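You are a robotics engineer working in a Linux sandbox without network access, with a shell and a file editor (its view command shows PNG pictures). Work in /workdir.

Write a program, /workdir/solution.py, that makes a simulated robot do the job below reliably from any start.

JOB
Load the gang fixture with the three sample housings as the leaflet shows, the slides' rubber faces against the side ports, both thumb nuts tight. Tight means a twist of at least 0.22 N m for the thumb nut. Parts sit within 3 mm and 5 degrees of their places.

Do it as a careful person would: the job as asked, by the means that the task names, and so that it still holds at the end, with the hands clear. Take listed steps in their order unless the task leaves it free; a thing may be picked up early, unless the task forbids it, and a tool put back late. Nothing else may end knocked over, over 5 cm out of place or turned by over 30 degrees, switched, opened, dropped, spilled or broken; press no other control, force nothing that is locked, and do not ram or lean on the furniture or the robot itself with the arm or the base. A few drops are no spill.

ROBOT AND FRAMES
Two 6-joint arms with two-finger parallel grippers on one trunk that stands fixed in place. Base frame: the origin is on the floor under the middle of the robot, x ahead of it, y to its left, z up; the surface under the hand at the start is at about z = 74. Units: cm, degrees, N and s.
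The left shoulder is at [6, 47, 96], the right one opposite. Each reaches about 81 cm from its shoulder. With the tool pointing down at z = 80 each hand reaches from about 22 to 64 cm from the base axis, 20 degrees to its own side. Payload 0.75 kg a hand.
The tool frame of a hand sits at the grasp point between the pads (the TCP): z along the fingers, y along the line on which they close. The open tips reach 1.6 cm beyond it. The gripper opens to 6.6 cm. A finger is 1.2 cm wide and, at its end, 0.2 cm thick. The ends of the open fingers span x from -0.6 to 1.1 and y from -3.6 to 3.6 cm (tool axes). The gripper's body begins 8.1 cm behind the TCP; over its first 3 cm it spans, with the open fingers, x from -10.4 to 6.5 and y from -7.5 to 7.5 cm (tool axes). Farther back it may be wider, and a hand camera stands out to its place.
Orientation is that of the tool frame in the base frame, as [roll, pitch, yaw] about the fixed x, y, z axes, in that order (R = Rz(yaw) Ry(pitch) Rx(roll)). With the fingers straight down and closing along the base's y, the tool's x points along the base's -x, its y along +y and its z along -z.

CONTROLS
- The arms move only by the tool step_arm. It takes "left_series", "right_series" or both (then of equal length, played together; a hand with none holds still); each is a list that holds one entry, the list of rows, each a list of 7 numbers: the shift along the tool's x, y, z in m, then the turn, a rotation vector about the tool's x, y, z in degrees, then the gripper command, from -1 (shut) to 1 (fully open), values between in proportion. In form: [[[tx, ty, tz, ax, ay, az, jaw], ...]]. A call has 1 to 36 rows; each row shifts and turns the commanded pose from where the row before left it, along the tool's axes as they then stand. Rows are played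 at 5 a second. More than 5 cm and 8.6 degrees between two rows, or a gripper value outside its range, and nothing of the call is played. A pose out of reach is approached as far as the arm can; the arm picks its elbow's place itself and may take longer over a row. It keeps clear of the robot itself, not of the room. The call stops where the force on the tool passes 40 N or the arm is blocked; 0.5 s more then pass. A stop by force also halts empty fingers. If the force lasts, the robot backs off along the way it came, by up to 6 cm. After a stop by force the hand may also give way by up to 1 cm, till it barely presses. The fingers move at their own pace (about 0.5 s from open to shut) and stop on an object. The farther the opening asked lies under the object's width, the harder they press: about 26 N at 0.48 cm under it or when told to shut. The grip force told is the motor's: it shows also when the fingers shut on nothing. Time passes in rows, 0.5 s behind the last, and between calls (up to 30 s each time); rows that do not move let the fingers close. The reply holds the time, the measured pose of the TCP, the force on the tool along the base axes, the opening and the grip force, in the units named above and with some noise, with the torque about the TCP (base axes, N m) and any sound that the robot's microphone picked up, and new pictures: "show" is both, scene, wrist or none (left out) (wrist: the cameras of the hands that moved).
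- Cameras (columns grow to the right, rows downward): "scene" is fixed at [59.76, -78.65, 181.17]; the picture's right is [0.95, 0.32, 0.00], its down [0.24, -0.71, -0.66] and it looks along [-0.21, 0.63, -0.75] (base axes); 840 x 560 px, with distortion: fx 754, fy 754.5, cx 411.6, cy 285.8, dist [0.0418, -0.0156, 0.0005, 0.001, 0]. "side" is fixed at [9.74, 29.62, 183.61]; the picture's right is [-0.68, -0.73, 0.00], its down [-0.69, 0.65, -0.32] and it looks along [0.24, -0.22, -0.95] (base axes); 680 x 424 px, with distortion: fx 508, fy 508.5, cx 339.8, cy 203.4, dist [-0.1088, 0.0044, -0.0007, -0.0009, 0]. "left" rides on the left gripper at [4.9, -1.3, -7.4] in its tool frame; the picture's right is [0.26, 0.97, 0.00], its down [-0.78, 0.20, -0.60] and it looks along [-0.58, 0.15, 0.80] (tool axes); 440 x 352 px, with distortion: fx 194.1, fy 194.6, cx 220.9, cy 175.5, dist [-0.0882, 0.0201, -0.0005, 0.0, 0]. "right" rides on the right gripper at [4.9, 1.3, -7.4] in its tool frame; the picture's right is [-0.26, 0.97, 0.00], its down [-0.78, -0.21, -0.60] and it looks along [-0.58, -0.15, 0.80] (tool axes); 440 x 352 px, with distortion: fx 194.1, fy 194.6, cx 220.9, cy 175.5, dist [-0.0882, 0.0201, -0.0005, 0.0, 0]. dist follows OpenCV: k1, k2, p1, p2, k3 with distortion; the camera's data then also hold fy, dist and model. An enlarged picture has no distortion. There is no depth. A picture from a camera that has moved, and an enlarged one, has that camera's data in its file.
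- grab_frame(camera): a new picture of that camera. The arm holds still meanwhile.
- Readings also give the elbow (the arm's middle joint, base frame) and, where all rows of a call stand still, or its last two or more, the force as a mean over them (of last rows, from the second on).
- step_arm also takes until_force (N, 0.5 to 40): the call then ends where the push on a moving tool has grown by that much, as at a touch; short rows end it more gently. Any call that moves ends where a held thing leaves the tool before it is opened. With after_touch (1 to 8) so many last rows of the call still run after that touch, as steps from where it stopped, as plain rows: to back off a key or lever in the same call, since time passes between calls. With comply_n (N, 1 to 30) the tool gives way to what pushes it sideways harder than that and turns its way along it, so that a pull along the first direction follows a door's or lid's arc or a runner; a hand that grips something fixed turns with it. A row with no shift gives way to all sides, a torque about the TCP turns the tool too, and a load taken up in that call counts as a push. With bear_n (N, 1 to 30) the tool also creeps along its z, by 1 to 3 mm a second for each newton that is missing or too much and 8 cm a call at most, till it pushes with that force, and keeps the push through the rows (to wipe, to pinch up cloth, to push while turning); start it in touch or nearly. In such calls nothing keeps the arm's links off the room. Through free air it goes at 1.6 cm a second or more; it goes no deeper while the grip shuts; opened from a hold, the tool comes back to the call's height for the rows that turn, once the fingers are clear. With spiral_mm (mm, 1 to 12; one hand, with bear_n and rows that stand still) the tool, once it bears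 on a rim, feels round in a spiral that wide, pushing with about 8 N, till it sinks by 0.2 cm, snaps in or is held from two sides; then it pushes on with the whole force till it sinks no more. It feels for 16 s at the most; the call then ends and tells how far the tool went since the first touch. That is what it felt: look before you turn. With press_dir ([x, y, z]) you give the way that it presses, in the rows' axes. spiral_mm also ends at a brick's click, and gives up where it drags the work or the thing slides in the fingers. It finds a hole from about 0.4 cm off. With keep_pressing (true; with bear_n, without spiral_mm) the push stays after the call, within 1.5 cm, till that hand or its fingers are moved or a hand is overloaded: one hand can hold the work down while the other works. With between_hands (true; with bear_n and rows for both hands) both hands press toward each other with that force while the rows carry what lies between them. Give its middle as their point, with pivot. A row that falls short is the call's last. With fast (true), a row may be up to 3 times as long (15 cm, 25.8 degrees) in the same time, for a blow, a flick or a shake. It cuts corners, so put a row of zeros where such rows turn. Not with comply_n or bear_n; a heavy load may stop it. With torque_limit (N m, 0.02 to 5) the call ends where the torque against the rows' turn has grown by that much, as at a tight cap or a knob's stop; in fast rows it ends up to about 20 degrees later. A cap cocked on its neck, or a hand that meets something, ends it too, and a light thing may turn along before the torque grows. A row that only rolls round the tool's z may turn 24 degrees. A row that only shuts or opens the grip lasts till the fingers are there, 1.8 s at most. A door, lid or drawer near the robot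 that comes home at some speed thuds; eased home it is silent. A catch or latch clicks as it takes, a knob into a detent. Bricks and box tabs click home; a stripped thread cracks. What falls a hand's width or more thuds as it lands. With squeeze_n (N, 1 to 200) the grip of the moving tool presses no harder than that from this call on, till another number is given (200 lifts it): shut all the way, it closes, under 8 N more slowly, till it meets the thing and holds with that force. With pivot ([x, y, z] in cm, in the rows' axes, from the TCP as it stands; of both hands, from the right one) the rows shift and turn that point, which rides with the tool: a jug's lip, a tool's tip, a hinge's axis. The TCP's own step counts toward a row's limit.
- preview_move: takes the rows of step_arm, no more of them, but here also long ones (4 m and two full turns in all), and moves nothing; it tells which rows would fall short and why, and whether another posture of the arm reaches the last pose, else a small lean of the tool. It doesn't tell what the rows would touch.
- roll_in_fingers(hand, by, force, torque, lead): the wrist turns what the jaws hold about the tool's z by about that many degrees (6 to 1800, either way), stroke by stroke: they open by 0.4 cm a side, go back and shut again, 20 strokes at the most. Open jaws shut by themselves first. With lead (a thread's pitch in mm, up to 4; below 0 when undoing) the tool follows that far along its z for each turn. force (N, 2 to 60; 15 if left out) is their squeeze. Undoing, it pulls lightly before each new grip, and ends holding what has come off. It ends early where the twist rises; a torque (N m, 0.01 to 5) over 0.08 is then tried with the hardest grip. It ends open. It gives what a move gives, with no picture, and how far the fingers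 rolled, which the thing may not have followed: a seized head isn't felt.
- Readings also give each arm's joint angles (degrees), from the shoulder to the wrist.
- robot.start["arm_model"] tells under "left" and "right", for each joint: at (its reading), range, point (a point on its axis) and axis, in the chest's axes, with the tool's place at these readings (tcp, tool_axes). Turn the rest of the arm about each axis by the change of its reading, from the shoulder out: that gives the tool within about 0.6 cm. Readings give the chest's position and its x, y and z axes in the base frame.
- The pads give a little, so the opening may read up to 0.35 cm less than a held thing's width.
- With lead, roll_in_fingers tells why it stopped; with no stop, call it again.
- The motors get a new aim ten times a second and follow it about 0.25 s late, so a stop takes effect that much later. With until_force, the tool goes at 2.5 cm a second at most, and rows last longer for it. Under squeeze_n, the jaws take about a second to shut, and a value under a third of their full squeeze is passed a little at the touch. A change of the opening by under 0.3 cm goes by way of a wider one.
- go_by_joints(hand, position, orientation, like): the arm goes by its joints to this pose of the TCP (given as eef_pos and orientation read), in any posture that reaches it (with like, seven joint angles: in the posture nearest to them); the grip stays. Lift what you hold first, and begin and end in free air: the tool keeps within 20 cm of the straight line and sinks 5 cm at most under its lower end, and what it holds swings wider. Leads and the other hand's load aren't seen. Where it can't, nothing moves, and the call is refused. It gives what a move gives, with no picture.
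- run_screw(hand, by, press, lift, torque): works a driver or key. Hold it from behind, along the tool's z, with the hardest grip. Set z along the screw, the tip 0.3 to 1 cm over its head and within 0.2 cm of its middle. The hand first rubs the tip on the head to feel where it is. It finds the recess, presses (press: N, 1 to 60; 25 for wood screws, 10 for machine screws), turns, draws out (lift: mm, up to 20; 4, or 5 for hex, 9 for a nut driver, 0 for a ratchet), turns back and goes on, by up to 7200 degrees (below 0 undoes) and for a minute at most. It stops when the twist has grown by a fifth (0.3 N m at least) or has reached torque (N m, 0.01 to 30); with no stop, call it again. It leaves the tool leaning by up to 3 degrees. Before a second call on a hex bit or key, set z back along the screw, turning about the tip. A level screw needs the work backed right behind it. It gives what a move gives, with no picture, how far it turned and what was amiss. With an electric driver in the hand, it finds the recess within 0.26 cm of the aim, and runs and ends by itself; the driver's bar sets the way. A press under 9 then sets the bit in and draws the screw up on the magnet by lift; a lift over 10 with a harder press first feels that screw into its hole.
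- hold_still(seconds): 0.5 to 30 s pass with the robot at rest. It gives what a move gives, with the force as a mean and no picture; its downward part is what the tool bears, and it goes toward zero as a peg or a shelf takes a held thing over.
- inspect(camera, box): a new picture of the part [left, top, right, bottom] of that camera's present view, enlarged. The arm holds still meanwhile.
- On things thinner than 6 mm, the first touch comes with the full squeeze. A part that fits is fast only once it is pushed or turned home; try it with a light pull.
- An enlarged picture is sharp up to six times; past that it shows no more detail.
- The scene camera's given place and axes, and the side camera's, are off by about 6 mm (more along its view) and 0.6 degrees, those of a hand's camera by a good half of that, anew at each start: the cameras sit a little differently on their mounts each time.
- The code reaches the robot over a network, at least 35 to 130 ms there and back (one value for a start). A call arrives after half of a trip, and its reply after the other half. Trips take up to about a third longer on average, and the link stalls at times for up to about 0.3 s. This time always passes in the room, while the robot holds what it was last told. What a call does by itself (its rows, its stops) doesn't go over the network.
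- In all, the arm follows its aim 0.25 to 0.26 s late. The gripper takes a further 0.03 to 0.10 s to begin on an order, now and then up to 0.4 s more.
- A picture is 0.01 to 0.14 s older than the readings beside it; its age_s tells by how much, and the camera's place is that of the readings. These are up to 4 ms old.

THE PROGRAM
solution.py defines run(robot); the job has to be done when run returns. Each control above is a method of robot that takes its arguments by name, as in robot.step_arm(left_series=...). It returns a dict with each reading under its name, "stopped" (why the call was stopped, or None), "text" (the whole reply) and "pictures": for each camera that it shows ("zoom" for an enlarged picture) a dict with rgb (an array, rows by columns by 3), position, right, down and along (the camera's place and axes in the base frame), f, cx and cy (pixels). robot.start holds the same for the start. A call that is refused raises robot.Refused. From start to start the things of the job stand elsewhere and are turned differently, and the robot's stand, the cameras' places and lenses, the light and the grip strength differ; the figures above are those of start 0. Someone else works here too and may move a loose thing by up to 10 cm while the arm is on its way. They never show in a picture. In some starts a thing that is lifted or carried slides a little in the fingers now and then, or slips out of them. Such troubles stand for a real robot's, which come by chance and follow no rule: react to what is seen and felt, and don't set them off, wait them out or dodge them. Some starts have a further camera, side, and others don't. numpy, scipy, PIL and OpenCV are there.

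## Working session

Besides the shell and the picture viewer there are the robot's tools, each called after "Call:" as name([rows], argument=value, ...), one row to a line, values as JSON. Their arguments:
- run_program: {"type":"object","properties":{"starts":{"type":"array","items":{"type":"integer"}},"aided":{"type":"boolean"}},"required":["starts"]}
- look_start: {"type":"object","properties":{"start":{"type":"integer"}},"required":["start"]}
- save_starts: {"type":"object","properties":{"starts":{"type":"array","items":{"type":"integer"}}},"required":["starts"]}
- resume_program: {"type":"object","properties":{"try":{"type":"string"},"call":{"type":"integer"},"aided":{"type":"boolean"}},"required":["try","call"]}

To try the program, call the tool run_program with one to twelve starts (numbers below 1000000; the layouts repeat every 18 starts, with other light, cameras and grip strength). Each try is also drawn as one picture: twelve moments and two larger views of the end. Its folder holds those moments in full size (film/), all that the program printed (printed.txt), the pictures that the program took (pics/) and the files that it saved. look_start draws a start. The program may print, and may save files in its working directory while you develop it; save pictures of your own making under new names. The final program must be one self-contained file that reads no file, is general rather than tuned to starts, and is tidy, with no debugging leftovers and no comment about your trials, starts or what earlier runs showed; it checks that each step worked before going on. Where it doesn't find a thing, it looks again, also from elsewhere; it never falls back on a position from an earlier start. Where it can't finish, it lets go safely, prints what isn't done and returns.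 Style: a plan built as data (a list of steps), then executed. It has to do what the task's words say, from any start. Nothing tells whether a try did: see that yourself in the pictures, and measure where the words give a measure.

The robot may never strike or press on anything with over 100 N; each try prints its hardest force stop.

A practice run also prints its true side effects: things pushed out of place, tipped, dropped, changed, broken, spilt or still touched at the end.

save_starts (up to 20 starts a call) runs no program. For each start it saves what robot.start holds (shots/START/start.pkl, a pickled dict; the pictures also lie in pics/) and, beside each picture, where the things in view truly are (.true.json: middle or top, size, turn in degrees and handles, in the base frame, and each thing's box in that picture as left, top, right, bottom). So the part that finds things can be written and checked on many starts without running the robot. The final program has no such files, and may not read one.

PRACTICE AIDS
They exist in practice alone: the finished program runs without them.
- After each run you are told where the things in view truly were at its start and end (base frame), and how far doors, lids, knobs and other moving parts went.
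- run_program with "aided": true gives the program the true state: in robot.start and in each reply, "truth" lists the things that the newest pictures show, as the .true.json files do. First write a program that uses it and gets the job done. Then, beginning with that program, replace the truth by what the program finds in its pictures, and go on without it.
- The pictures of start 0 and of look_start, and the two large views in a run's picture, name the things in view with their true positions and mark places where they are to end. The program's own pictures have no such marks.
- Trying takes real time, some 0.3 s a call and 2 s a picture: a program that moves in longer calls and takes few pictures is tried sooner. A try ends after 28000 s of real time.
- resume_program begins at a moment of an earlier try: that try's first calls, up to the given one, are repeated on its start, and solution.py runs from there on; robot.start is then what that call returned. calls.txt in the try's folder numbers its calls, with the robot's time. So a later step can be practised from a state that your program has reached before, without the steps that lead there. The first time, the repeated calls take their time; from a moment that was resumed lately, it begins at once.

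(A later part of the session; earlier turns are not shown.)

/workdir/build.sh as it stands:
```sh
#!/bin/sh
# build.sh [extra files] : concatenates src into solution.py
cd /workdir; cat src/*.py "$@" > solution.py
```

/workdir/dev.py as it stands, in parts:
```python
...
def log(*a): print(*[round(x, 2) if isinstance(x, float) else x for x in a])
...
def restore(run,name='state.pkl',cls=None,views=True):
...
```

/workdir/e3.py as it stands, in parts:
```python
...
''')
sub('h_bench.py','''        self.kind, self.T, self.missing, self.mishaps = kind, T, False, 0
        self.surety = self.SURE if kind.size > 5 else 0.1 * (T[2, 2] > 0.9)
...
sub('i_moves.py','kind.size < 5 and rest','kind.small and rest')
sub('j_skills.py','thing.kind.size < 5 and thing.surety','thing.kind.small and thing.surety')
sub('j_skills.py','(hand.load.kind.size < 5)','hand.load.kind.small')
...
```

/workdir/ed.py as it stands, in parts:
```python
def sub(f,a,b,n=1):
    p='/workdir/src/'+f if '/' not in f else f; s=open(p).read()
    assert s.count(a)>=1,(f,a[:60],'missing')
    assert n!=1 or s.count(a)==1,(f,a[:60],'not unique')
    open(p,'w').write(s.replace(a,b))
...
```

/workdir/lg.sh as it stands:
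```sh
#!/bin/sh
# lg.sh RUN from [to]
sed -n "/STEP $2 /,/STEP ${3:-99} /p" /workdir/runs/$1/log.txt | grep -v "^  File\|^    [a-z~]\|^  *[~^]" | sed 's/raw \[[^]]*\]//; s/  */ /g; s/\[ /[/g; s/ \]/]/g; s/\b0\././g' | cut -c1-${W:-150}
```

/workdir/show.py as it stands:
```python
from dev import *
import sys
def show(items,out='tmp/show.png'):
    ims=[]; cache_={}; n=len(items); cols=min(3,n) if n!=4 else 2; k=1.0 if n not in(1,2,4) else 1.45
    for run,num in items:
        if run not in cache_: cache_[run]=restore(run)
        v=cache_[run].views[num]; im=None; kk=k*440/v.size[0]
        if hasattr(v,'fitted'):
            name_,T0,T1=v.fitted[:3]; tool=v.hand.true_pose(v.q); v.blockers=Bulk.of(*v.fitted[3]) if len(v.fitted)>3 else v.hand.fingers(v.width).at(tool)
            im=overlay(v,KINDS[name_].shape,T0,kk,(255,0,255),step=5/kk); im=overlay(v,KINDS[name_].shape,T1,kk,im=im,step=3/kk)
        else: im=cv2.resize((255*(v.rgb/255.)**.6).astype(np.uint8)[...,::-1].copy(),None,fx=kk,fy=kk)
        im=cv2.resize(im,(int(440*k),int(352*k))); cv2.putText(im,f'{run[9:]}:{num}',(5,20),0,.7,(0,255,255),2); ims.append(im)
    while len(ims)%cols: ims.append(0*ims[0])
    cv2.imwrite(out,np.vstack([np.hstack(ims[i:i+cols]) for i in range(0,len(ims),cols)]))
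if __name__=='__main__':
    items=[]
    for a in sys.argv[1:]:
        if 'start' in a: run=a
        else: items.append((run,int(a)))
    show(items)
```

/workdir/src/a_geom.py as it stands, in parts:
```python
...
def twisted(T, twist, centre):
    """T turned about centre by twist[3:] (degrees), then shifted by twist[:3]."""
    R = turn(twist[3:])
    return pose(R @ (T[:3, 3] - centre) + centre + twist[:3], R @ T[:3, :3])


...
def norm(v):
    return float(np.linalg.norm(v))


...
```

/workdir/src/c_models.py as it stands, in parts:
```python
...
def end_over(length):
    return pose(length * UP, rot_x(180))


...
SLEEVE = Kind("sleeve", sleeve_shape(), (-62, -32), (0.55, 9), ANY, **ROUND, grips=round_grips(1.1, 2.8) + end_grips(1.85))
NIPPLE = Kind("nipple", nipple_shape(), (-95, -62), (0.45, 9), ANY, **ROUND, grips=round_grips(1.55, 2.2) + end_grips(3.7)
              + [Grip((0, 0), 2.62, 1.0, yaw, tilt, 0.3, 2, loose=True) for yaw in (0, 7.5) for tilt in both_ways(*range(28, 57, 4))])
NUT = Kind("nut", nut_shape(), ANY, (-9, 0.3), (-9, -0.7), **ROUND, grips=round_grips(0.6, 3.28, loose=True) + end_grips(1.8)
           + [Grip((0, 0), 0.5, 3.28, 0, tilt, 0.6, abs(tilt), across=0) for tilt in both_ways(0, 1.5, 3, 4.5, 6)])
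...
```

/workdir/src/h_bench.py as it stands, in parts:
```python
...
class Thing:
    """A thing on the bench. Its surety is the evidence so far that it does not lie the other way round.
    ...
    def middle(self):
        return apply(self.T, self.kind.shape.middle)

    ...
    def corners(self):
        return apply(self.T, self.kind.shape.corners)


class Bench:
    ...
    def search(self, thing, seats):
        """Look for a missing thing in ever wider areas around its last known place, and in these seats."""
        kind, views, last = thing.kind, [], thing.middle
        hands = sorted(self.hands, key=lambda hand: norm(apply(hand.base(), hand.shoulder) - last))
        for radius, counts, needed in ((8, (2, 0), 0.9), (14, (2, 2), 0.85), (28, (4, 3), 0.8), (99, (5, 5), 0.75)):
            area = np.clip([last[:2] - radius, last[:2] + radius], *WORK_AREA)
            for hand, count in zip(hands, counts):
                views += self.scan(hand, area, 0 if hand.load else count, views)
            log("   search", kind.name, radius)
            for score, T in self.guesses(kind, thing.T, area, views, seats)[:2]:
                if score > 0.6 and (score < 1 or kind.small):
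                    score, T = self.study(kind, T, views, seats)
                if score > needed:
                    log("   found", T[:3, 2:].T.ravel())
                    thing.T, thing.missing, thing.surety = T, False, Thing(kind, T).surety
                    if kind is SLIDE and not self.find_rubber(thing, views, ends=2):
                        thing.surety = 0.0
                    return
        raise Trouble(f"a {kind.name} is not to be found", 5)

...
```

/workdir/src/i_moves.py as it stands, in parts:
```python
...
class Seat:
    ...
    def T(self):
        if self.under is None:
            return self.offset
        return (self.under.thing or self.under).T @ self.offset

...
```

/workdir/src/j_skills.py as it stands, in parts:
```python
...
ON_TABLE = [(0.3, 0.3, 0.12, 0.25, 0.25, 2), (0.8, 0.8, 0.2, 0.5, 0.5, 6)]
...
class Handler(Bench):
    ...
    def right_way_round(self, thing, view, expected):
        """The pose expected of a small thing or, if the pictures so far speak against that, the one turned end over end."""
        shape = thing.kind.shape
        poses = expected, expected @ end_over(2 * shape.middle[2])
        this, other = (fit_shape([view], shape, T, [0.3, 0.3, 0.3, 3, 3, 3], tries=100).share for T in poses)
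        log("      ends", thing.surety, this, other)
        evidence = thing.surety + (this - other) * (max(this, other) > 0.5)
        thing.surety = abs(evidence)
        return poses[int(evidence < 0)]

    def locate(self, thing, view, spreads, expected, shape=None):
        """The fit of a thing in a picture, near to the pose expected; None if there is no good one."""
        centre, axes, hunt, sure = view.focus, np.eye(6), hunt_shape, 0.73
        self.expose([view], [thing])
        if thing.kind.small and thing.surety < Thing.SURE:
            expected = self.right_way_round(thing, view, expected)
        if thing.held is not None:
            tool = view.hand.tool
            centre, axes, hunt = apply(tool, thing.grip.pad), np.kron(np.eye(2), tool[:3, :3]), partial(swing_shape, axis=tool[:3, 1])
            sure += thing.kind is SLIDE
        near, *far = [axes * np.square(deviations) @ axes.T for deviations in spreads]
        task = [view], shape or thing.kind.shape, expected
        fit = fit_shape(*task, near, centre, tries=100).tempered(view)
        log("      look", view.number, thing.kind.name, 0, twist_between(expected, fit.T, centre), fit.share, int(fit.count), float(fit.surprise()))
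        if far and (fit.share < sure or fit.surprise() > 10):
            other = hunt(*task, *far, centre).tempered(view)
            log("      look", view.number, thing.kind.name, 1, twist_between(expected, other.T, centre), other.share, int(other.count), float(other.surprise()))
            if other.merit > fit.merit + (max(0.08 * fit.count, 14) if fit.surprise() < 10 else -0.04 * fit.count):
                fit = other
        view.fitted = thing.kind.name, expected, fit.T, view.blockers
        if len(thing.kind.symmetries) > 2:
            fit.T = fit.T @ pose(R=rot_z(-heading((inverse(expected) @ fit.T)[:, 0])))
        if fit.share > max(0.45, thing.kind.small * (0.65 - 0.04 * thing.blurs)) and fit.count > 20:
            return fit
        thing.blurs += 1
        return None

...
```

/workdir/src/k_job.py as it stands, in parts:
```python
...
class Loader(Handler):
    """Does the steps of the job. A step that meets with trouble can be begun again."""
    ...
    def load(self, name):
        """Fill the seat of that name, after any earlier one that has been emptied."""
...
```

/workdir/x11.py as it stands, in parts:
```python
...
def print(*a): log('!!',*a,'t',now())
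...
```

```bash
cd /workdir && python3 show.py 040_start49 171 172 207 208 040_start37 121 123 124; grep -a "look 12[134] " runs/040_start37/log.txt; grep -a "look \(171\|172\|207\|208\) " runs/040_start49/log.txt; grep -n "def nipple_shape" -A12 src/c_models.py;  grep -n "def sleeve_shape" -A8 src/c_models.py; cat tmp/t25a.txt | cut -c1-700
```

```text
      look 121 nipple 0 [ 0.07 -0.06  0.02  0.03  0.01 -6.3 ] 0.88 190 10.08
      look 121 nipple 1 [ 0.06 -0.06  0.03  0.1   0.02 -6.93] 0.88 190 1.41
      look 123 nipple 0 [-0.51  0.04  0.03 -0.   -0.01 -0.02] 0.35 66 2.99
      look 123 nipple 1 [-1.01 -0.76 -0.04 -0.07 -0.13  0.98] 0.74 142 2.67
      look 124 nipple 0 [ 0.13  0.06 -0.03 -0.01 -0.01  0.2 ] 0.65 131 0.33
      look 124 nipple 1 [ 0.13  0.06 -0.05 -0.03 -0.06  0.22] 0.65 130 0.12
      look 171 sleeve 0 [ 0.07  0.11 -0.02 -0.01  0.   -1.64] 0.55 182 0.89
      look 171 sleeve 1 [ 0.07  0.11 -0.03 -0.04  0.   -2.02] 0.56 184 0.16
      look 172 sleeve 0 [-0.18 -0.1   0.18  0.01 -0.   -0.23] 0.66 211 2.81
      look 172 sleeve 1 [-0.18 -0.09  0.2   0.    0.   -0.35] 0.67 212 1.02
      look 207 sleeve 0 [ 0.03  0.02 -0.06 -0.01 -0.01 -0.38] 0.61 184 0.31
      look 207 sleeve 1 [ 0.03  0.02 -0.06 -0.05 -0.05 -0.37] 0.62 189 0.13
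      look 208 sleeve 0 [ 0.09 -0.06 -0.04 -0.01 -0.01  0.28] 0.5 136 0.27
      look 208 sleeve 1 [ 0.07 -0.02  0.43  0.    0.    0.66] 0.54 157 4.65
90:def nipple_shape():
91-    profile = [(0.4, 0), (0.56, 0.35), (0.56, 1.21), (1.1, 1.21), (1.1, 2.5), (0.5, 2.5), (0.5, 3.2), (0.3, 3.7)]
92-    return Shape().lathe([0, 0, 0], profile, rings=(0, 3, 4)).ring(3.7 * UP, 0.2)
93-
94-
95-def nut_shape():
96-    profile = [(0.82, 0), (0.82, 0.6), (1.65, 0.6), (1.62, 1.8)]
97-    return Shape().lathe([0, 0, 0], profile, rings=(0, 2, 3)).ring(1.8 * UP, 0.43)
98-
99-
100-def bar_shape():
101-    """Origin under the middle; the length lies along y."""
102-    s = Shape().box((-1.5, 1.5), (-17, 17), (0, 1.2))
85:def sleeve_shape():
86-    profile = [(0.9, 0), (1.1, 0.4), (1.1, 0.84), (1.4, 0.84), (1.4, 1.78), (1.33, 1.85)]
87-    return Shape().lathe([0, 0, 0], profile, rings=(0, 3, 4)).ring(1.85 * UP, 0.75).ring(-0.001 * UP, 0.58)
88-
89-
90-def nipple_shape():
91-    profile = [(0.4, 0), (0.56, 0.35), (0.56, 1.21), (1.1, 1.21), (1.1, 2.5), (0.5, 2.5), (0.5, 3.2), (0.3, 3.7)]
92-    return Shape().lathe([0, 0, 0], profile, rings=(0, 3, 4)).ring(3.7 * UP, 0.2)
93-
```

View /workdir/tmp/show.png

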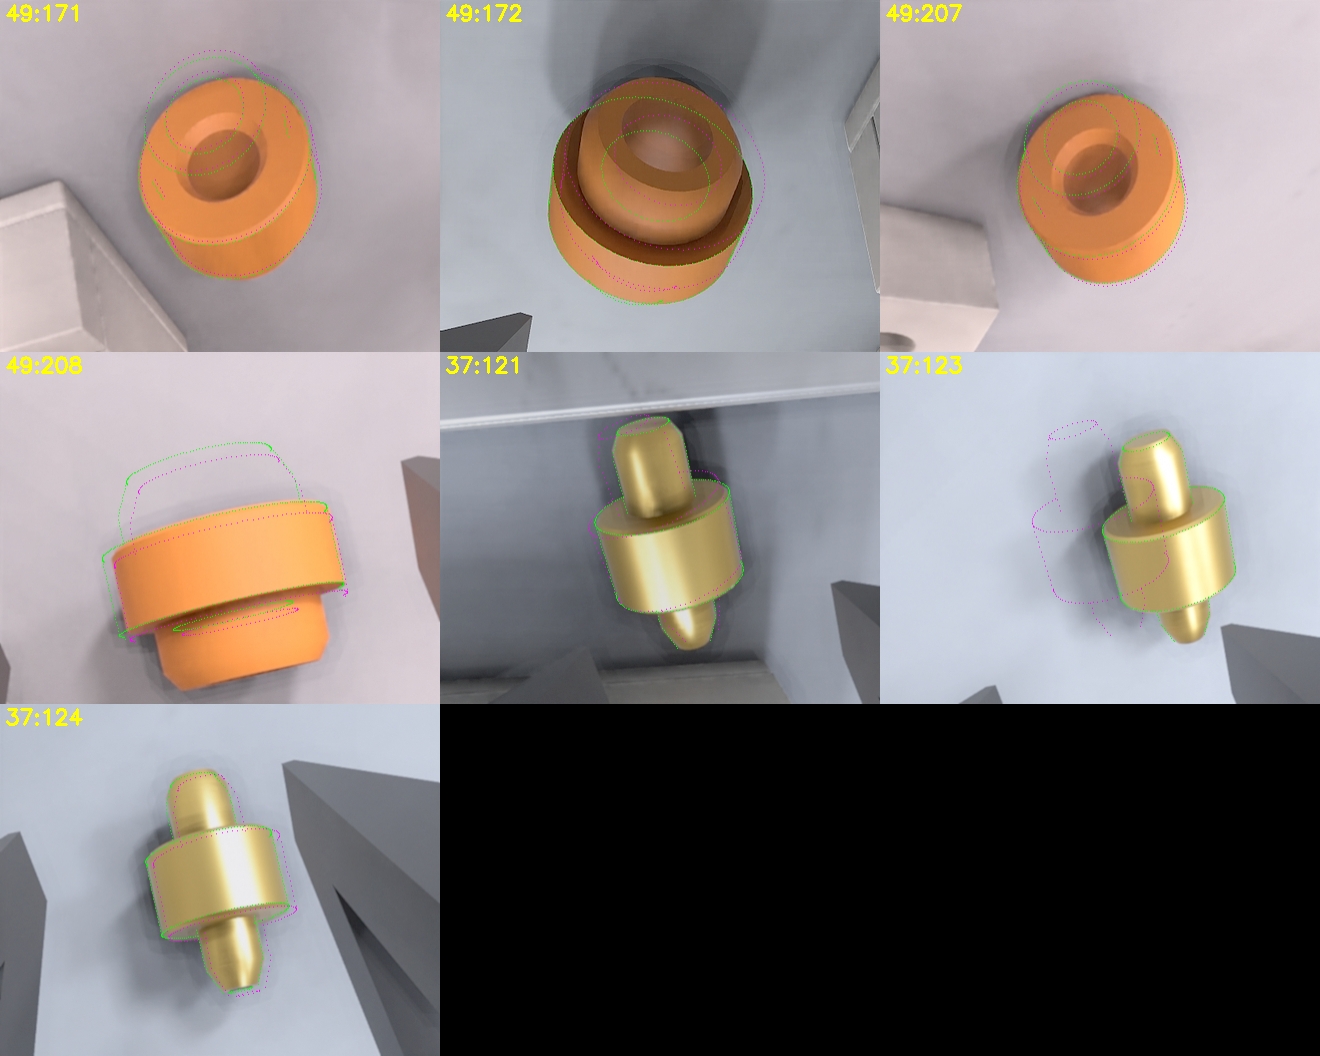

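```bash
cd /workdir && cat > e4.py <<'EOF'
from ed import *
sub('j_skills.py','''        poses = expected, expected @ end_over(2 * shape.middle[2])
''','''        radii = np.linalg.norm(shape.corners[:, :2], axis=1)
        poses = expected, expected @ end_over(2 * shape.corners[radii > 0.97 * radii.max(), 2].mean())
''')
sub('j_skills.py','(0.65 - 0.04 * thing.blurs)','(0.62 - 0.05 * thing.blurs)')
sub('h_bench.py','''                if score > needed:
                    log("   found"''','''                if score > needed - 0.1 * kind.small:
                    log("   found"''')
EOF
python3 e4.py; cat > t61.py <<'EOF'
from dev import *
import dev,sys
b=restore('040_start49',cls=Loader); b.surveyed=True; b.things=b.things[:1]
for k in (SLEEVE,NIPPLE,NUT):
    r=np.linalg.norm(k.shape.corners[:,:2],axis=1); print(k.name,k.shape.corners[r>.97*r.max(),2].mean())
for v in b.views:
    if v.number in (171,172,207,208):
        t=Thing(SLEEVE,v.fitted[1]); v.hand.q=v.q; b.locate(t,v,ON_TABLE,t.T)
EOF
python3 t61.py; cat tmp/t25a.txt | cut -c1-700
```

```text
sleeve 1.4666666666666668
nipple 1.855
nut 1.2
      ends 0.1 0.55 0.87
      look 171 sleeve 0 [ 0.06 -0.21 -0.02 -0.01  0.   -1.64] 0.87 237 1.26
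      ends 0.1 0.67 0.8
      look 172 sleeve 0 [-0.19 -0.38  0.2   0.01 -0.   -0.24] 0.81 311 4.86
      ends 0.1 0.6 0.93
      look 207 sleeve 0 [ 0.26 -0.21 -0.06 -0.01 -0.01 -0.24] 0.93 222 1.48
      ends 0.1 0.49 0.67
      look 208 sleeve 0 [ 0.3  -0.27  0.01  0.01  0.01  0.34] 0.65 146 1.87
      look 208 sleeve 1 [ 0.3  -0.27  0.    0.02  0.02  0.36] 0.67 150 0.26
```

```bash
cd /workdir && cat > x17.py <<'EOF'

BIAS=[np.zeros(6)]
_las=Loader.look_at_seat
def look_at_seat(self,hand,seat,error):
    view,error=_las(self,hand,seat,error)
    if hand.load: error=twisted(error,BIAS[0],seat.T[:3,3])
    return view,error
Loader.look_at_seat=look_at_seat
def again(self,*bias):
    BIAS[0]=np.array([bias[0],bias[1],0,0,0,bias[2]]); seat=self.seats['bar']; seat.thing=None
    self.load('bar')
PLAN=PLAN[:4]+[(again,0,0,0.6),(again,0.2,0,-0.7),(again,0,0.2,0.5),(again,-0.1,-0.1,1.0)]
EOF
./build.sh xlog.py x11.py x17.py; sleep 200; cat tmp/t25a.txt | cut -c1-800; pgrep -f t25.py
```

```text
== 1 (57, 1) 24 moves 19 s 204 MB: bar(-15,-1)l8>(-13,18)[16] || hou(4,36)l16>(-14,-3)[9] hou(-14,-3)r16>r[1] hou(0,46)l0>(8,36)[12] hou(8,36)l30>m[4] hou(10,25)l30>(0,27)[11] hou(0,27)l8>l[1] sli(-6,-25)r0w4.38y0>(-13,-8)[22] sli(-13,-8)l53w4.5y-20c3.8>m[14] sli(-1,-26)r0w1.2y-90>(-14,-12)[14] sli(-14,-12)l42w4.38y0>l[6] sli(4,-26)r42w4.5y9c1.6>r[9] sle(-5,-44)r10>(-16,-1)[8] sle(-16,-1)l20>l[1] sle(12,-43)r35>m[4] sle(-20,-21)r20>r[2] nip(-20,-7)l20>l[1] nip(-12,-38)r35>m[4] nip(4,-18)r15>(-13,-30)[17] nip(-13,-30)r41>r[7] bar(-13,18)l42>b[9] nut(-11,35)l10>(-19,-2)[14] nut(-19,-2)r5c4.5>r[6] nut(-16,27)l1c1.5>l[3]
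== 3 (57, 1) 21 moves 19 s 208 MB: bar(-14,0)l8>(-13,17)[16] || hou(4,22)l23>(-14,-10)[11] hou(-14,-10)r8>r[3] hou(6,43)l30>m[4] hou(-2,34)l8>l[1] sli(-4,-24)r8w4.38y0>(-13,-2)[22] sli(-13,-2)l53w4.5y-20c3.8>m[14] sli(-9,-25)r0w1.2y-90>(-14,-12)[14] sli(-14,-12)l42w4.38y0>l[6] sli(-14,-25)r45w4.38y0c2.0>r[13] sle(-20,5)l20>l[2] sle(-21,-9)l28>m[4] sle(-21,-30)r20>r[2] nip(-5,-44)r0>(-19,-2)[9] nip(-19,-2)l20>l[1] nip(8,-24)r35>m[4] nip(10,-39)r20>r[2] bar(-13,17)l42>b[9] nut(-19,22)l10>(-19,-2)[14] nut(-19,-2)r5c4.5>r[6] nut(-14,40)l1c1.5>l[3]
== 7 (57, 1) 21 moves 15 s 208 MB: bar(-16,4)l0>(-12,23)[15] || hou(6,30)l0>(-18,0)[9] hou(-18,0)r16>r[1] hou(14,21)l30>m[4] hou(4,41)l8>l[2] sli(-5,-23)r8w4.38y0>(-13,-2)[22] sli(-13,-2)l53w4.5y-20c3.8>m[14] sli(-0,-23)r0w1.2y-90>(-14,-12)[14] sli(-14,-12)l42w4.38y0>l[6] sli(4,-23)r42w4.5y9c1.6>r[8] sle(-11,-19)r10>(-16,-1)[8] sle(-16,-1)l20>l[1] sle(-18,-42)r35>m[5] sle(-12,-36)r20>r[2] nip(-19,-18)l42>l[6] nip(-20,-31)r35>m[4] nip(-11,-23)r20>r[2] bar(-12,23)l42>b[8] nut(-16,26)l10>(-19,-2)[14] nut(-19,-2)r5c4.5>r[6] nut(-16,41)l1c1.5>l[3]
== 9 (47, 11) 24 moves 25 s 244 MB: sli(-6,-24)l42w1.2y-90 SWEEP[-1.9 -5.4] face 50 tilt42>(15,-6)[32] sli(15,-6)l42w1.2y-90>(-4,23)[12] sli(-4,23)l30w1.2y-90 SWEEP[ 5.  13.8] face 70 tilt30>(12,-6)[14] sli(12,-6)l30w1.2y-90>(10,30)[10] sli(3,-24)r42w1.2y-90 SWEEP[  5.  -13.8] face -80 tilt42>(12,-10)[16] sli(12,-10)r42w1.2y-90>(-12,0)[11] || hou(8,23)l8>r[1] hou(1,37)l0>m[0] hou(-4,46)l16>l[2] sli(-12,0)l16w4.38y0>m[1] sli(10,30)l0w1.2y-90>l[0] sli(-2,-24)r48w1.2y-90>r[8] sle(-14,-30)l42>l[8] sle(16,-27)r35>m[6] sle(10,-23)r20>r[2] nip(-8,-43)r0>(-20,-12)[8] nip(-20,-12)l0>l[0] nip(15,-37)r35>m[4] nip(16,10)l23>(-11,34)[16] nip(-11,34)l41>r[7] bar(-16,-5)l0>b[2] nut(-13,21)l0>(-16,-12)[10] nut(-16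,-12)r1c1.5>r[3] nut(-14,28)l0>l[1]
== 10 (52, 6) 19 moves 11 s 244 MB: bar(-16,2)l0>(-16,2)[9] nip(14,-12)r54c9.4>(-13,-18)[26] || hou(-2,24)l30>r[5] hou(5,33)l8>m[1] hou(3,44)l8>l[1] sli(-15,-24)l48w1.2y-90>m[12] sli(-5,-25)r8w4.38y0>(-12,-10)[11] sli(-12,-10)l23w4.38y0>l[2] sli(-10,-24)r42w4.5y9c1.6>r[8] sle(-22,3)l0>l[0] sle(-21,-20)l28>m[3] sle(-12,-35)r20>r[2] nip(-13,-18)l28>l[5] nip(6,-44)r35>m[4] nip(-21,-26)r20>r[2] bar(-16,2)l16>b[3] nut(-18,24)l0>(-19,-2)[11] nut(-19,-2)r1c1.5>r[3] nut(-16,35)l0>l[0]
== 11 (57, 1) 22 moves 29 s 333 MB: sli(-3,-25)r48w4.38y0 SWEEP[-5.6 -1. ] face 10 tilt48>(17,-19)[51] sli(17,-19)r48w4.38y0>(-12,-4)[18] || hou(2,33)l30>m[16] hou(-2,0)r36>r[5] hou(4,45)l30>m[5] hou(-1,23)l8>l[2] sli(-12,-4)l53w4.5y-20c3.8>m[17] sli(2,-26)r8w1.2y-90>(-13,-12)[15] sli(-13,-12)l42w4.38y0>l[6] sli(7,-26)r42w4.5y9c1.6>r[8] sle(-13,-28)r20>(-13,0)[10] sle(-13,0)l20>l[2] sle(-9,-43)r35>m[5] sle(9,-20)r28>r[5] nip(1,-44)r20>(-13,0)[10] nip(-13,0)l20>l[2] nip(-20,-23)r35>m[4] nip(15,-24)r35>r[5] bar(-18,5)l42>b[10] nut(-9,35)l10>(-19,-2)[14] nut(-19,-2)r5c4.5>r[6] nut(-17,33)l1c1.5>l[3]
== 13 (47, 11) 20 moves 22 s 340 MB: nip(14,-5)l29c11.1>(10,23)[19] sli(-7,-23)l42w1.2y-90 SWEEP[ 3.6 20.4] face 70 tilt42>(13,-12)[26] sli(13,-12)l42w1.2y-90>(-13,-6)[11] || hou(7,37)l8>r[1] hou(1,22)l0>m[0] hou(-1,46)l8>l[1] sli(-13,-6)l16w4.38y0>m[1] sli(-2,-23)r0w1.2y-90>(-12,-16)[9] sli(-12,-16)l8w4.38y0>l[1] sli(3,-23)r48w1.2y-90>r[8] sle(-19,-19)l10>l[1] sle(-17,-28)l28>m[5] sle(12,-22)r28>r[3] nip(10,23)l0>l[0] nip(19,10)l20>m[2] nip(12,-32)r20>r[1] bar(-17,2)l0>b[2] nut(-13,24)l0>(-16,-12)[10] nut(-16,-12)r1c1.5>r[3] nut(-19,35)l0>l[2]
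== 14 (57, 1) 21 moves 19 s 340 MB: bar(-14,-2)l16>(-14,11)[16] || hou(6,33)l23>(-18,-13)[10] hou(-18,-13)r16>r[2] hou(-2,24)l30>m[4] hou(0,42)l8>l[2] sli(-9,-26)r0w4.38y0>(-13,-13)[22] sli(-13,-13)l53w4.5y-20c3.8>m[14] sli(-4,-25)r0w1.2y-90>(-14,-12)[14] sli(-14,-12)l42w4.38y0>l[6] sli(1,-25)r45w4.38y0c2.0>r[12] sle(-20,-2)l20>l[1] sle(2,-40)r35>m[5] sle(-22,-21)r20>r[2] nip(-11,-36)r0>(-20,-6)[9] nip(-20,-6)l20>l[1] nip(-17,-24)r35>m[4] nip(7,-25)r20>r[2] bar(-14,11)l42>b[8] nut(-12,38)l10>(-19,-2)[14] nut(-19,-2)r5c4.5>r[6] nut(-20,26)l1c1.5>l[3]
== 5 (52, 6) 21 moves 25 s 340 MB: sli(-1,-25)r53w4.5y-16c2.8 SWEEP[-1.  -5.6] face 60 tilt53>(13,-6)[58] sli(13,-6)r53w4.5y-16c2.8>(-12,-7)[16] sli(9,-24)r42w4.5y-9c1.6 SWEEP[-0.  -5.7] face 70 tilt42>(12,-12)[47] sli(12,-12)r42w4.5y-9c1.6>(-14,8)[13] || hou(2,25)l30>r[6] hou(6,34)l8>m[1] hou(-4,44)l8>l[1] sli(-14,8)l36w4.38y-0>m[5] sli(-12,-7)l23w4.38y0>l[2] sli(4,-24)r42w4.5y9c1.6>r[9] sle(-12,-26)r0>(-22,-12)[9] sle(-22,-12)l10>l[1] sle(2,-45)r35>m[5] sle(-18,-41)r20>r[2] nip(-17,-23)l35>l[5] nip(-8,-35)r35>m[4] nip(11,-19)r28>r[3] bar(-19,1)l16>b[1] nut(-14,22)l0>(-19,-2)[11] nut(-19,-2)r1c1.5>r[3] nut(-16,32)l0>l[0]
```

Call:
run_program(starts=[37,39,36,41], aided=true)

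```text
start 37: the program ran to its end; ended at 253 s after 205 calls; force stops 0; side effects: none; picture: runs/041_start37/film.png
truly, at the start (base frame, cm): sample housing middle [67.3, 25.6, 79.2], turned -16.0 degrees; blanking slide middle [50.9, -24.2, 79.9], turned -95.0 degrees; sealing sleeve middle [52.3, -43.2, 74.9], turned 135.0 degrees; test nipple middle [36.7, -5.9, 75.8], turned -167.0 degrees; sample housing middle [60.9, 36.8, 79.2], turned -13.0 degrees; blanking slide middle [55.7, -24.6, 79.9], turned -95.0 degrees; sealing sleeve middle [68.7, -41.8, 74.9], turned 145.0 degrees; test nipple middle [44.9, -36.7, 75.8], turned 54.0 degrees; sample housing middle [57.0, 46.8, 79.2], turned 174.0 degrees; blanking slide middle [60.5, -25.0, 79.9], turned -95.0 degrees; sealing sleeve middle [37.2, -20.3, 74.9], turned -130.0 degrees; test nipple middle [60.8, -19.0, 75.1], turned 9.0 degrees; clamp bar middle [42.0, 0.4, 74.6], turned -88.0 degrees; thumb nut middle [41.3, 28.0, 74.9], turned -116.0 degrees; thumb nut middle [46.1, 35.9, 74.9], turned -27.0 degrees; slide holder middle [55.7, -24.6, 75.5], turned -95.0 degrees
truly, at the end (base frame, cm): sample housing middle [67.3, 25.6, 79.2], turned -16.0 degrees; blanking slide middle [50.9, -24.2, 79.9], turned -95.0 degrees; sealing sleeve middle [52.3, -43.2, 74.9], turned 135.0 degrees; test nipple middle [36.7, -5.9, 75.8], turned -167.0 degrees; sample housing middle [60.9, 36.8, 79.2], turned -13.0 degrees; blanking slide middle [55.7, -24.6, 79.9], turned -95.0 degrees; sealing sleeve middle [68.7, -41.8, 74.9], turned 145.0 degrees; test nipple middle [44.9, -36.7, 75.8], turned 54.0 degrees; sample housing middle [57.0, 46.8, 79.2], turned 174.0 degrees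; blanking slide middle [60.5, -25.0, 79.9], turned -95.0 degrees; sealing sleeve middle [37.2, -20.3, 74.9], turned -130.0 degrees; test nipple middle [60.8, -19.0, 75.1], turned 9.0 degrees; clamp bar middle [56.0, 0.9, 87.0], turned 90.0 degrees; thumb nut middle [41.3, 28.0, 74.9], turned -116.0 degrees; thumb nut middle [46.1, 35.9, 74.9], turned -27.0 degrees; leaflet middle [78.8, -8.7, 87.3], turned -87.0 degrees
truly, parts that move: brown mailer left inner wall turns from 90 (shut) to 0 (open) degrees: 0 at the start, 0 to 0 on the way, 0 at the end
DONE

start 39: the program ran to its end; ended at 215 s after 181 calls; force stops 2, the hardest at 40 N; side effects: none; picture: runs/041_start39/film.png
truly, at the start (base frame, cm): sample housing middle [61.3, 22.7, 79.2], turned 154.0 degrees; blanking slide middle [43.0, -24.3, 79.9], turned -81.0 degrees; sealing sleeve middle [36.0, -8.1, 74.9], turned 8.0 degrees; test nipple middle [65.1, -22.9, 75.8], turned -76.0 degrees; sample housing middle [55.5, 35.1, 79.2], turned 180.0 degrees; blanking slide middle [47.7, -23.6, 79.9], turned -81.0 degrees; sealing sleeve middle [37.2, 6.1, 74.9], turned 137.0 degrees; test nipple middle [52.0, -42.9, 75.8], turned 164.0 degrees; sample housing middle [63.5, 44.2, 79.2], turned -175.0 degrees; blanking slide middle [52.5, -22.9, 79.9], turned -81.0 degrees; sealing sleeve middle [36.3, -29.2, 74.9], turned 163.0 degrees; test nipple middle [67.4, -38.0, 75.8], turned 66.0 degrees; clamp bar middle [43.0, 1.0, 74.6], turned -90.0 degrees; thumb nut middle [37.9, 23.2, 74.9], turned 5.0 degrees; thumb nut middle [42.6, 41.1, 74.9], turned -105.0 degrees; brown mailer left front ear middle [39.2, -72.1, 74.1], turned to -0.0 degrees (shut 90.0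, open 0.0)
truly, at the end (base frame, cm): sample housing middle [61.3, 22.7, 79.2], turned 154.0 degrees; blanking slide middle [43.0, -24.3, 79.9], turned -81.0 degrees; sealing sleeve middle [36.0, -8.1, 74.9], turned 8.0 degrees; test nipple middle [65.1, -22.9, 75.8], turned -76.0 degrees; sample housing middle [55.5, 35.1, 79.2], turned 180.0 degrees; blanking slide middle [47.7, -23.6, 79.9], turned -81.0 degrees; sealing sleeve middle [37.2, 6.1, 74.9], turned 137.0 degrees; test nipple middle [52.0, -42.9, 75.8], turned 164.0 degrees; sample housing middle [63.5, 44.2, 79.2], turned -175.0 degrees; blanking slide middle [52.5, -22.9, 79.9], turned -81.0 degrees; sealing sleeve middle [36.3, -29.2, 74.9], turned 163.0 degrees; test nipple middle [67.4, -38.0, 75.8], turned 66.0 degrees; clamp bar middle [56.0, 0.9, 87.0], turned 90.0 degrees; thumb nut middle [37.9, 23.2, 74.9], turned 5.0 degrees; thumb nut middle [42.6, 41.1, 74.9], turned -105.0 degrees; leaflet middle [82.9, 8.4, 87.3], turned -83.0 degrees
truly, parts that move: brown mailer left front ear turns from 90 (shut) to 0 (open) degrees: -0 at the start, -0 to -0 on the way, -0 at the end; brown mailer left inner wall turns from 90 (shut) to 0 (open) degrees: 0 at the start, 0 to 0 on the way, 0 at the end
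DONE

start 36: the program ran to its end; ended at 246 s after 208 calls; force stops 0; side effects: none; picture: runs/041_start36/film.png
truly, at the start (base frame, cm): sample housing middle [49.6, 31.9, 79.2], turned 170.0 degrees; blanking slide middle [35.0, -14.3, 79.9], turned -89.0 degrees; sealing sleeve middle [27.8, -2.7, 74.9], turned -15.0 degrees; test nipple middle [34.6, -29.0, 75.8], turned -110.0 degrees; sample housing middle [48.3, 44.1, 79.2], turned -173.0 degrees; blanking slide middle [39.8, -14.2, 79.9], turned -89.0 degrees; sealing sleeve middle [28.8, -10.3, 74.9], turned -6.0 degrees; test nipple middle [64.6, -12.3, 75.8], turned 161.0 degrees; sample housing middle [45.9, 54.2, 79.2], turned 1.0 degrees; blanking slide middle [44.6, -14.2, 79.9], turned -89.0 degrees; sealing sleeve middle [52.1, -15.1, 74.9], turned 171.0 degrees; test nipple middle [35.5, -21.6, 75.8], turned 15.0 degrees; clamp bar middle [33.5, 10.1, 74.6], turned -92.0 degrees; thumb nut middle [33.9, 34.8, 74.9], turned -1.0 degrees; thumb nut middle [33.9, 45.8, 74.9], turned 168.0 degrees; slide holder middle [39.9, -14.2, 75.5], turned -89.0 degrees
truly, at the end (base frame, cm): sample housing middle [49.6, 31.9, 79.2], turned 170.0 degrees; blanking slide middle [35.0, -14.3, 79.9], turned -89.0 degrees; sealing sleeve middle [27.8, -2.7, 74.9], turned -15.0 degrees; test nipple middle [34.6, -29.0, 75.8], turned -110.0 degrees; sample housing middle [48.3, 44.1, 79.2], turned -173.0 degrees; blanking slide middle [39.8, -14.2, 79.9], turned -89.0 degrees; sealing sleeve middle [28.8, -10.3, 74.9], turned -6.0 degrees; test nipple middle [64.6, -12.3, 75.8], turned 161.0 degrees; sample housing middle [45.9, 54.2, 79.2], turned 1.0 degrees; blanking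 slide middle [44.6, -14.2, 79.9], turned -89.0 degrees; sealing sleeve middle [52.1, -15.1, 74.9], turned 171.0 degrees; test nipple middle [35.5, -21.6, 75.8], turned 15.0 degrees; clamp bar middle [46.1, 11.0, 87.0], turned -90.0 degrees; thumb nut middle [33.9, 34.8, 74.9], turned -1.0 degrees; thumb nut middle [33.9, 45.8, 74.9], turned 168.0 degrees; leaflet middle [73.4, 15.9, 87.3], turned -92.0 degrees
truly, parts that move: brown mailer left wall top turns from 90 (shut) to 0 (open) degrees: 0 at the start, 0 to 0 on the way, 0 at the end
DONE

start 41: the program ran to its end; ended at 195 s after 151 calls; force stops 0; side effects: none; picture: runs/041_start41/film.png
truly, at the start (base frame, cm): sample housing middle [54.5, 30.7, 79.2], turned 174.0 degrees; blanking slide middle [51.1, -18.6, 79.9], turned -85.0 degrees; sealing sleeve middle [54.0, -38.7, 74.9], turned 85.0 degrees; test nipple middle [43.6, -29.1, 75.8], turned 99.0 degrees; sample housing middle [58.2, 39.6, 79.2], turned 173.0 degrees; blanking slide middle [55.9, -18.2, 79.9], turned -85.0 degrees; sealing sleeve middle [40.2, -20.5, 74.9], turned -146.0 degrees; test nipple middle [34.8, -16.6, 75.8], turned -20.0 degrees; sample housing middle [47.8, 50.1, 79.2], turned -162.0 degrees; blanking slide middle [60.7, -17.9, 79.9], turned -85.0 degrees; sealing sleeve middle [34.1, -34.9, 74.9], turned -90.0 degrees; test nipple middle [63.9, -1.9, 75.8], turned -106.0 degrees; clamp bar middle [33.3, 7.3, 74.6], turned -82.0 degrees; thumb nut middle [37.5, 28.2, 74.9], turned -5.0 degrees; thumb nut middle [36.0, 38.2, 74.9], turned 147.0 degrees; slide holder middle [56.0, -18.2, 75.5], turned -85.0 degrees
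truly, at the end (base frame, cm): sample housing middle [54.5, 30.7, 79.2], turned 174.0 degrees; blanking slide middle [51.1, -18.6, 79.9], turned -85.0 degrees; sealing sleeve middle [54.0, -38.7, 74.9], turned 85.0 degrees; test nipple middle [43.6, -29.1, 75.8], turned 99.0 degrees; sample housing middle [58.2, 39.6, 79.2], turned 173.0 degrees; blanking slide middle [55.9, -18.2, 79.9], turned -85.0 degrees; sealing sleeve middle [40.2, -20.5, 74.9], turned -146.0 degrees; test nipple middle [34.8, -16.6, 75.8], turned -20.0 degrees; sample housing middle [47.8, 50.1, 79.2], turned -162.0 degrees; blanking slide middle [60.7, -17.9, 79.9], turned -85.0 degrees; sealing sleeve middle [34.1, -34.9, 74.9], turned -90.0 degrees; test nipple middle [63.9, -1.9, 75.8], turned -106.0 degrees; clamp bar middle [51.0, 5.9, 87.0], turned 90.0 degrees; thumb nut middle [37.5, 28.2, 74.9], turned -5.0 degrees; thumb nut middle [36.0, 38.2, 74.9], turned 147.0 degrees; brown mailer left inner wall middle [42.8, -58.8, 74.1], turned to 0.0 degrees (shut 90.0, open 0.0)
truly, parts that move: brown mailer left inner wall turns from 90 (shut) to 0 (open) degrees: 0 at the start, 0 to 0 on the way, 0 at the end
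DONE
```

```bash
cd /workdir; for s in 37 39 36 41; do echo == $s; W=110 ./lg.sh 041_start$s 4 | grep "STEP\|rub\|!!\|put off\|insert" | awk '/insert/{l=$0;next} {if(l!=""&&!/^ rub/||l!=""&&p!~/rub/){print l}; l=""; print; p=$0}' | cut -c1-90; done | head -150
```

```text
== 37
STEP 4 again 0 0 .6 t 27.4 cpu 1.8 MB 150
 insert 1.7 [-.4 .31 -2.29] [13.9, -8.7, 2.3]
 rub [.25 . .] [-.4 .31 -2.29] [13.9, -8.7, 2.3]
 rub [.13 .22 .] [-.46 .21 -2.31] [-14.8, 8.8, -2.8]
 rub [-.12 .22 .] [-.13 -.09 -2.69] [-7.4, 4.0, -4.8]
 rub [-.25 . .] [-.06 -.2 -2.29] [18.7, -11.7, -4.4]
 rub [-.13 -.22 .] [-.11 -.09 -2.28] [18.8, -10.5, -2.0]
 rub [.12 -.22 .] [-.08 .31 -2.27] [-13.4, 10.5, -3.4]
 rub [.4 . .] [-.19 .52 -2.29] [.4, 1.0, 1.2]
 rub [.2 .35 .] [-.28 .55 -2.3] [-8.7, 3.4, -1.9]
 rub [-.2 .35 .] [-.24 -.18 -2.95] [-10.0, 6.3, -5.2]
 rub [-.4 . .] [-.06 -.38 -2.44] [18.9, -12.3, -3.1]
 rub [-.2 -.35 .] [.43 . -2.4] [-5.1, 3.9, -5.5]
 rub [.2 -.35 .] [. .51 -2.3] [-11.9, 8.6, -2.5]
 rub [.5 . .] [-.24 .59 -2.31] [-12.2, 8.3, -.8]
 rub [.25 .43 .] [-.67 .15 -2.32] [-12.0, 7.7, -1.4]
 rub [-.25 .43 .] [-.43 -.24 -2.13] [17.2, -11.8, -3.5]
 rub [-.5 . .] [-.25 -.24 -2.19] [19.7, -13.2, -2.5]
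 rub [-.25 -.43 .] [.16 -.04 -1.97] [18.4, -12.3, -4.0]
 rub [.25 -.43 .] [-.15 -.03 -1.76] [-17.9, 15.4, -.8]
 insert 1.3 [-.18 -.01 -.01] [14.9, -6.2, .2]
 put off .09 .27
STEP 5 again .2 0 -.7 t 107.0 cpu 2.72 MB 150
 insert .9 [-.12 .03 -1.1] [2.2, 1.6, 4.3]
 rub [.25 . .] [-.12 .03 -1.1] [2.2, 1.6, 4.3]
 rub [.13 .22 .] [-.23 .03 -1.11] [-16.7, 11.8, -1.3]
 rub [-.12 .22 .] [-.17 .02 -1.13] [17.2, -10.7, -3.4]
 rub [-.25 . .] [-.09 -.02 -1.15] [17.4, -10.2, -3.6]
 rub [-.13 -.22 .] [.07 .01 -1.12] [8.3, -3.9, -4.6]
 rub [.12 -.22 .] [-.04 .03 -1.13] [-13.9, 11.2, 1.8]
 rub [.4 . .] [-.19 .02 -1.12] [-9.3, 8.5, 2.5]
 rub [.2 .35 .] [-.22 .01 -1.12] [-17.1, 12.6, 1.2]
 rub [-.2 .35 .] [-.18 -.01 -1.13] [17.4, -11.0, -3.4]
 rub [-.4 . .] [-.06 -.08 -1.12] [17.2, -11.0, -4.0]
 rub [-.2 -.35 .] [.09 -.06 -1.11] [12.4, -6.5, -4.9]
 rub [.2 -.35 .] [-.03 .03 -1.12] [-15.4, 13.8, 1.2]
 rub [.5 . .] [-.31 .07 -1.11] [-9.7, 11.1, 1.4]
 rub [.25 .43 .] [-.41 .06 -1.1] [-6.0, 9.9, 2.7]
 rub [-.25 .43 .] [-.21 -.07 -1.13] [17.2, -10.2, -2.8]
 rub [-.5 . .] [.24 -.1 -.91] [18.6, -13.3, -5.8]
 rub [-.25 -.43 .] [.21 -. -.55] [4.6, -2.0, .8]
 insert .9 [.09 .08 -.32] [-23.8, 17.6, 6.8]
 put off .14 .48
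STEP 6 again 0 .2 .5 t 168.9 cpu 3.38 MB 150
 insert .9 [-.02 .02 .07] [5.2, -1.4, 4.4]
 put off .13 .46
STEP 7 again -.1 -.1 1.0 t 195.7 cpu 3.88 MB 150
 insert .9 [-.04 .08 -2.27] [-11.1, 6.7, 5.6]
 rub [.25 . .] [-.04 .08 -2.27] [-11.1, 6.7, 5.6]
 rub [.13 .22 .] [-.25 .16 -2.3] [-13.6, 6.3, .7]
 rub [-.12 .22 .] [-.2 .05 -2.27] [15.4, -9.0, -4.3]
 rub [-.25 . .] [.02 -.04 -2.29] [15.4, -9.0, -2.4]
 rub [-.13 -.22 .] [.05 -.05 -2.28] [15.3, -9.3, -2.3]
 rub [.12 -.22 .] [-.01 .21 -2.29] [-11.7, 8.2, 2.0]
 rub [.4 . .] [-.04 .34 -2.28] [-4.3, 4.3, 3.2]
 rub [.2 .35 .] [-.07 .38 -2.28] [-13.9, 8.3, 1.6]
 rub [-.2 .35 .] [.04 .15 -2.3] [14.9, -10.6, -2.7]
 rub [-.4 . .] [.27 -.09 -2.29] [14.0, -9.7, -2.3]
 rub [-.2 -.35 .] [.17 -.08 -2.27] [-8.5, 6.1, 2.4]
 rub [.2 -.35 .] [-.05 .22 -2.29] [-12.6, 9.3, 2.0]
 rub [.5 . .] [-.14 .58 -2.29] [-12.9, 9.0, 1.3]
 rub [.25 .43 .] [-.12 .56 -2.29] [-14.0, 5.1, 2.3]
 rub [-.25 .43 .] [-.09 .04 -2.3] [16.0, -9.0, -3.2]
 rub [-.5 . .] [-.12 -.37 -2.09] [19.6, -16.1, -6.1]
 rub [-.25 -.43 .] [-.03 -.36 -2.09] [15.9, -8.1, -6.4]
 rub [.25 -.43 .] [-.11 -.17 -1.55] [-13.3, 10.8, -.6]
 insert .9 [-.11 -.19 -.01] [-10.1, 8.1, -1.6]
 put off .08 .47
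== 39
STEP 4 again 0 0 .6 t 27.9 cpu 1.46 MB 150
 insert .9 [-.12 .03 -.02] [13.4, -7.5, .4]
 put off .05 .37
STEP 5 again .2 0 -.7 t 71.0 cpu 2.47 MB 153
 insert 1.7 [. .17 .12] [1.6, .2, 5.5]
 put off .11 .44
STEP 6 again 0 .2 .5 t 109.8 cpu 3.01 MB 153
 insert 1.3 [-.11 .16 .07] [.7, .4, 3.1]
 put off .12 .37
STEP 7 again -.1 -.1 1.0 t 149.6 cpu 3.55 MB 153
!! again: the left arm was stopped: stopped in row 3 (left hand): the force on the tool pa
!! again: the left arm was stopped: stopped in row 4 (left hand): the force on the tool pa
!! again: the bar has slid in the fingers t 171.6
 insert .9 [-.18 .31 -2.23] [1.7, -.9, 5.1]
 rub [.25 . .] [-.18 .31 -2.23] [1.7, -.9, 5.1]
 rub [.13 .22 .] [-.27 .32 -2.26] [-3.3, 2.7, 1.8]
 rub [-.12 .22 .] [-.18 .07 -2.26] [13.4, -8.5, -5.0]
 rub [-.25 . .] [-.13 -.15 -2.25] [15.9, -9.1, -3.7]
 rub [-.13 -.22 .] [-.02 -.21 -2.25] [4.7, -1.2, -3.6]
 rub [.12 -.22 .] [-.05 .12 -2.24] [-9.2, 6.1, -.2]
 rub [.4 . .] [-.12 .39 -2.26] [-12.5, 8.6, -1.2]
 rub [.2 .35 .] [-.23 .32 -2.25] [-12.3, 6.3, 1.1]
 rub [-.2 .35 .] [-.16 -.14 -2.21] [14.6, -8.6, -5.6]
 rub [-.4 . .] [.03 -.29 -2.15] [10.8, -8.3, -5.7]
 rub [-.2 -.35 .] [-.05 -.28 -1.8] [-3.1, 2.7, -1.0]
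 rub [.2 -.35 .] [-.15 -.07 -1.53] [-13.3, 12.2, -.4]
 rub [.5 . .] [-.18 -.05 -1.41] [-19.8, 16.7, 3.1]
 rub [.25 .43 .] [-.19 -.03 -1.41] [-22.1, 18.4, 3.3]
 rub [-.25 .43 .] [-.04 -.25 -.74] [15.5, -10.8, -6.4]
 insert .9 [-.05 -.06 -.03] [-5.4, 4.6, -.3]
 put off .08 .29
== 36
STEP 4 again 0 0 .6 t 26.9 cpu 2.02 MB 151
 insert .9 [-.11 .09 -2.32] [.6, -.1, 6.9]
 rub [.25 . .] [-.11 .09 -2.32] [.6, -.1, 6.9]
 rub [.13 .22 .] [-.23 .17 -2.34] [-10.6, 8.7, -2.1]
 rub [-.12 .22 .] [-.14 .09 -2.32] [11.3, -11.8, -1.4]
 rub [-.25 . .] [-.04 -.18 -2.23] [9.5, -9.0, -2.9]
 rub [-.13 -.22 .] [.22 -.29 -2.22] [6.7, -3.3, -4.9]
 rub [.12 -.22 .] [.06 -.11 -2.17] [-9.8, 11.8, -2.9]
 rub [.4 . .] [.05 -.1 -2.18] [-12.7, 15.2, -1.4]
 rub [.2 .35 .] [-.22 -.11 -2.13] [-13.3, 10.7, -3.4]
 rub [-.2 .35 .] [-.17 -.29 -1.93] [11.6, -11.5, -2.7]
 rub [-.4 . .] [.01 -.29 -1.82] [11.7, -10.5, -2.9]
 rub [-.2 -.35 .] [.19 -.27 -1.63] [.7, 1.9, -1.2]
 rub [.2 -.35 .] [.07 -.11 -1.51] [-10.8, 14.7, -2.4]
 rub [.5 . .] [.07 -.14 -1.4] [-13.7, 15.5, -2.5]
 rub [.25 .43 .] [-.01 -.1 -1.34] [-17.8, 15.9, -.8]
 rub [-.25 .43 .] [.01 -.12 -.9] [10.8, -11.0, -3.0]
 rub [-.5 . .] [.05 -.25 -.62] [11.9, -12.8, -4.4]
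 insert .9 [.03 -.11 -.2] [-.8, 2.2, 1.4]
 put off .13 .29
STEP 5 again .2 0 -.7 t 74.3 cpu 2.58 MB 151
 insert .9 [-.01 .02 -2.31] [-10.5, 8.9, 5.3]
 rub [.25 . .] [-.01 .02 -2.31] [-10.5, 8.9, 5.3]
 rub [.13 .22 .] [-.09 .03 -2.33] [-11.4, 11.3, -.1]
 rub [-.12 .22 .] [-.1 .02 -2.32] [5.1, -4.8, 10.8]
 rub [-.25 . .] [.09 -.14 -1.93] [10.4, -10.4, -1.4]
 rub [-.13 -.22 .] [.2 -.13 -1.87] [11.9, -8.6, -2.1]
 rub [.12 -.22 .] [.21 -.02 -1.54] [-10.3, 11.7, -3.4]
 rub [.4 . .] [.17 -.02 -1.03] [-12.4, 13.8, -1.3]
 rub [.2 .35 .] [.12 -.01 -.68] [-7.9, 4.2, 4.4]
 insert .9 [.14 .02 -.07] [7.2, -7.8, .9]
 put off .13 .29
STEP 6 again 0 .2 .5 t 107.8 cpu 3.12 MB 151
 insert .9 [-.16 .06 -1.25] [.1, .9, 11.2]
 rub [.25 . .] [-.16 .06 -1.25] [.1, .9, 11.2]
 rub [.13 .22 .] [-.21 .09 -1.25] [-5.2, 5.2, 3.3]
 rub [-.12 .22 .] [-.23 .09 -1.24] [5.2, -5.3, 11.4]
 rub [-.25 . .] [-.24 .08 -1.24] [4.7, -5.5, 14.5]
 rub [-.13 -.22 .] [-.18 .05 -1.24] [.9, -.9, 12.9]
 rub [.12 -.22 .] [-.17 .02 -1.24] [-2.5, 4.9, 2.1]
 rub [.4 . .] [-.21 .12 -1.24] [-10.6, 11.1, 2.3]
 rub [.2 .35 .] [-.24 .12 -1.24] [-12.5, 10.7, 2.1]
 rub [-.2 .35 .] [-.26 .1 -1.23] [1.7, -4.5, 15.2]
 rub [-.4 . .] [-.15 .01 -1.25] [11.5, -12.5, .9]
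 rub [-.2 -.35 .] [-.03 .01 -1.21] [-2.5, 3.8, 3.2]
 rub [.2 -.35 .] [-.1 .11 -1.24] [-3.9, 5.6, 3.8]
 rub [.5 . .] [-.13 .12 -1.23] [-11.7, 12.6, 1.7]
 rub [.25 .43 .] [-.33 .11 -1.22] [-13.4, 9.9, 3.1]
```

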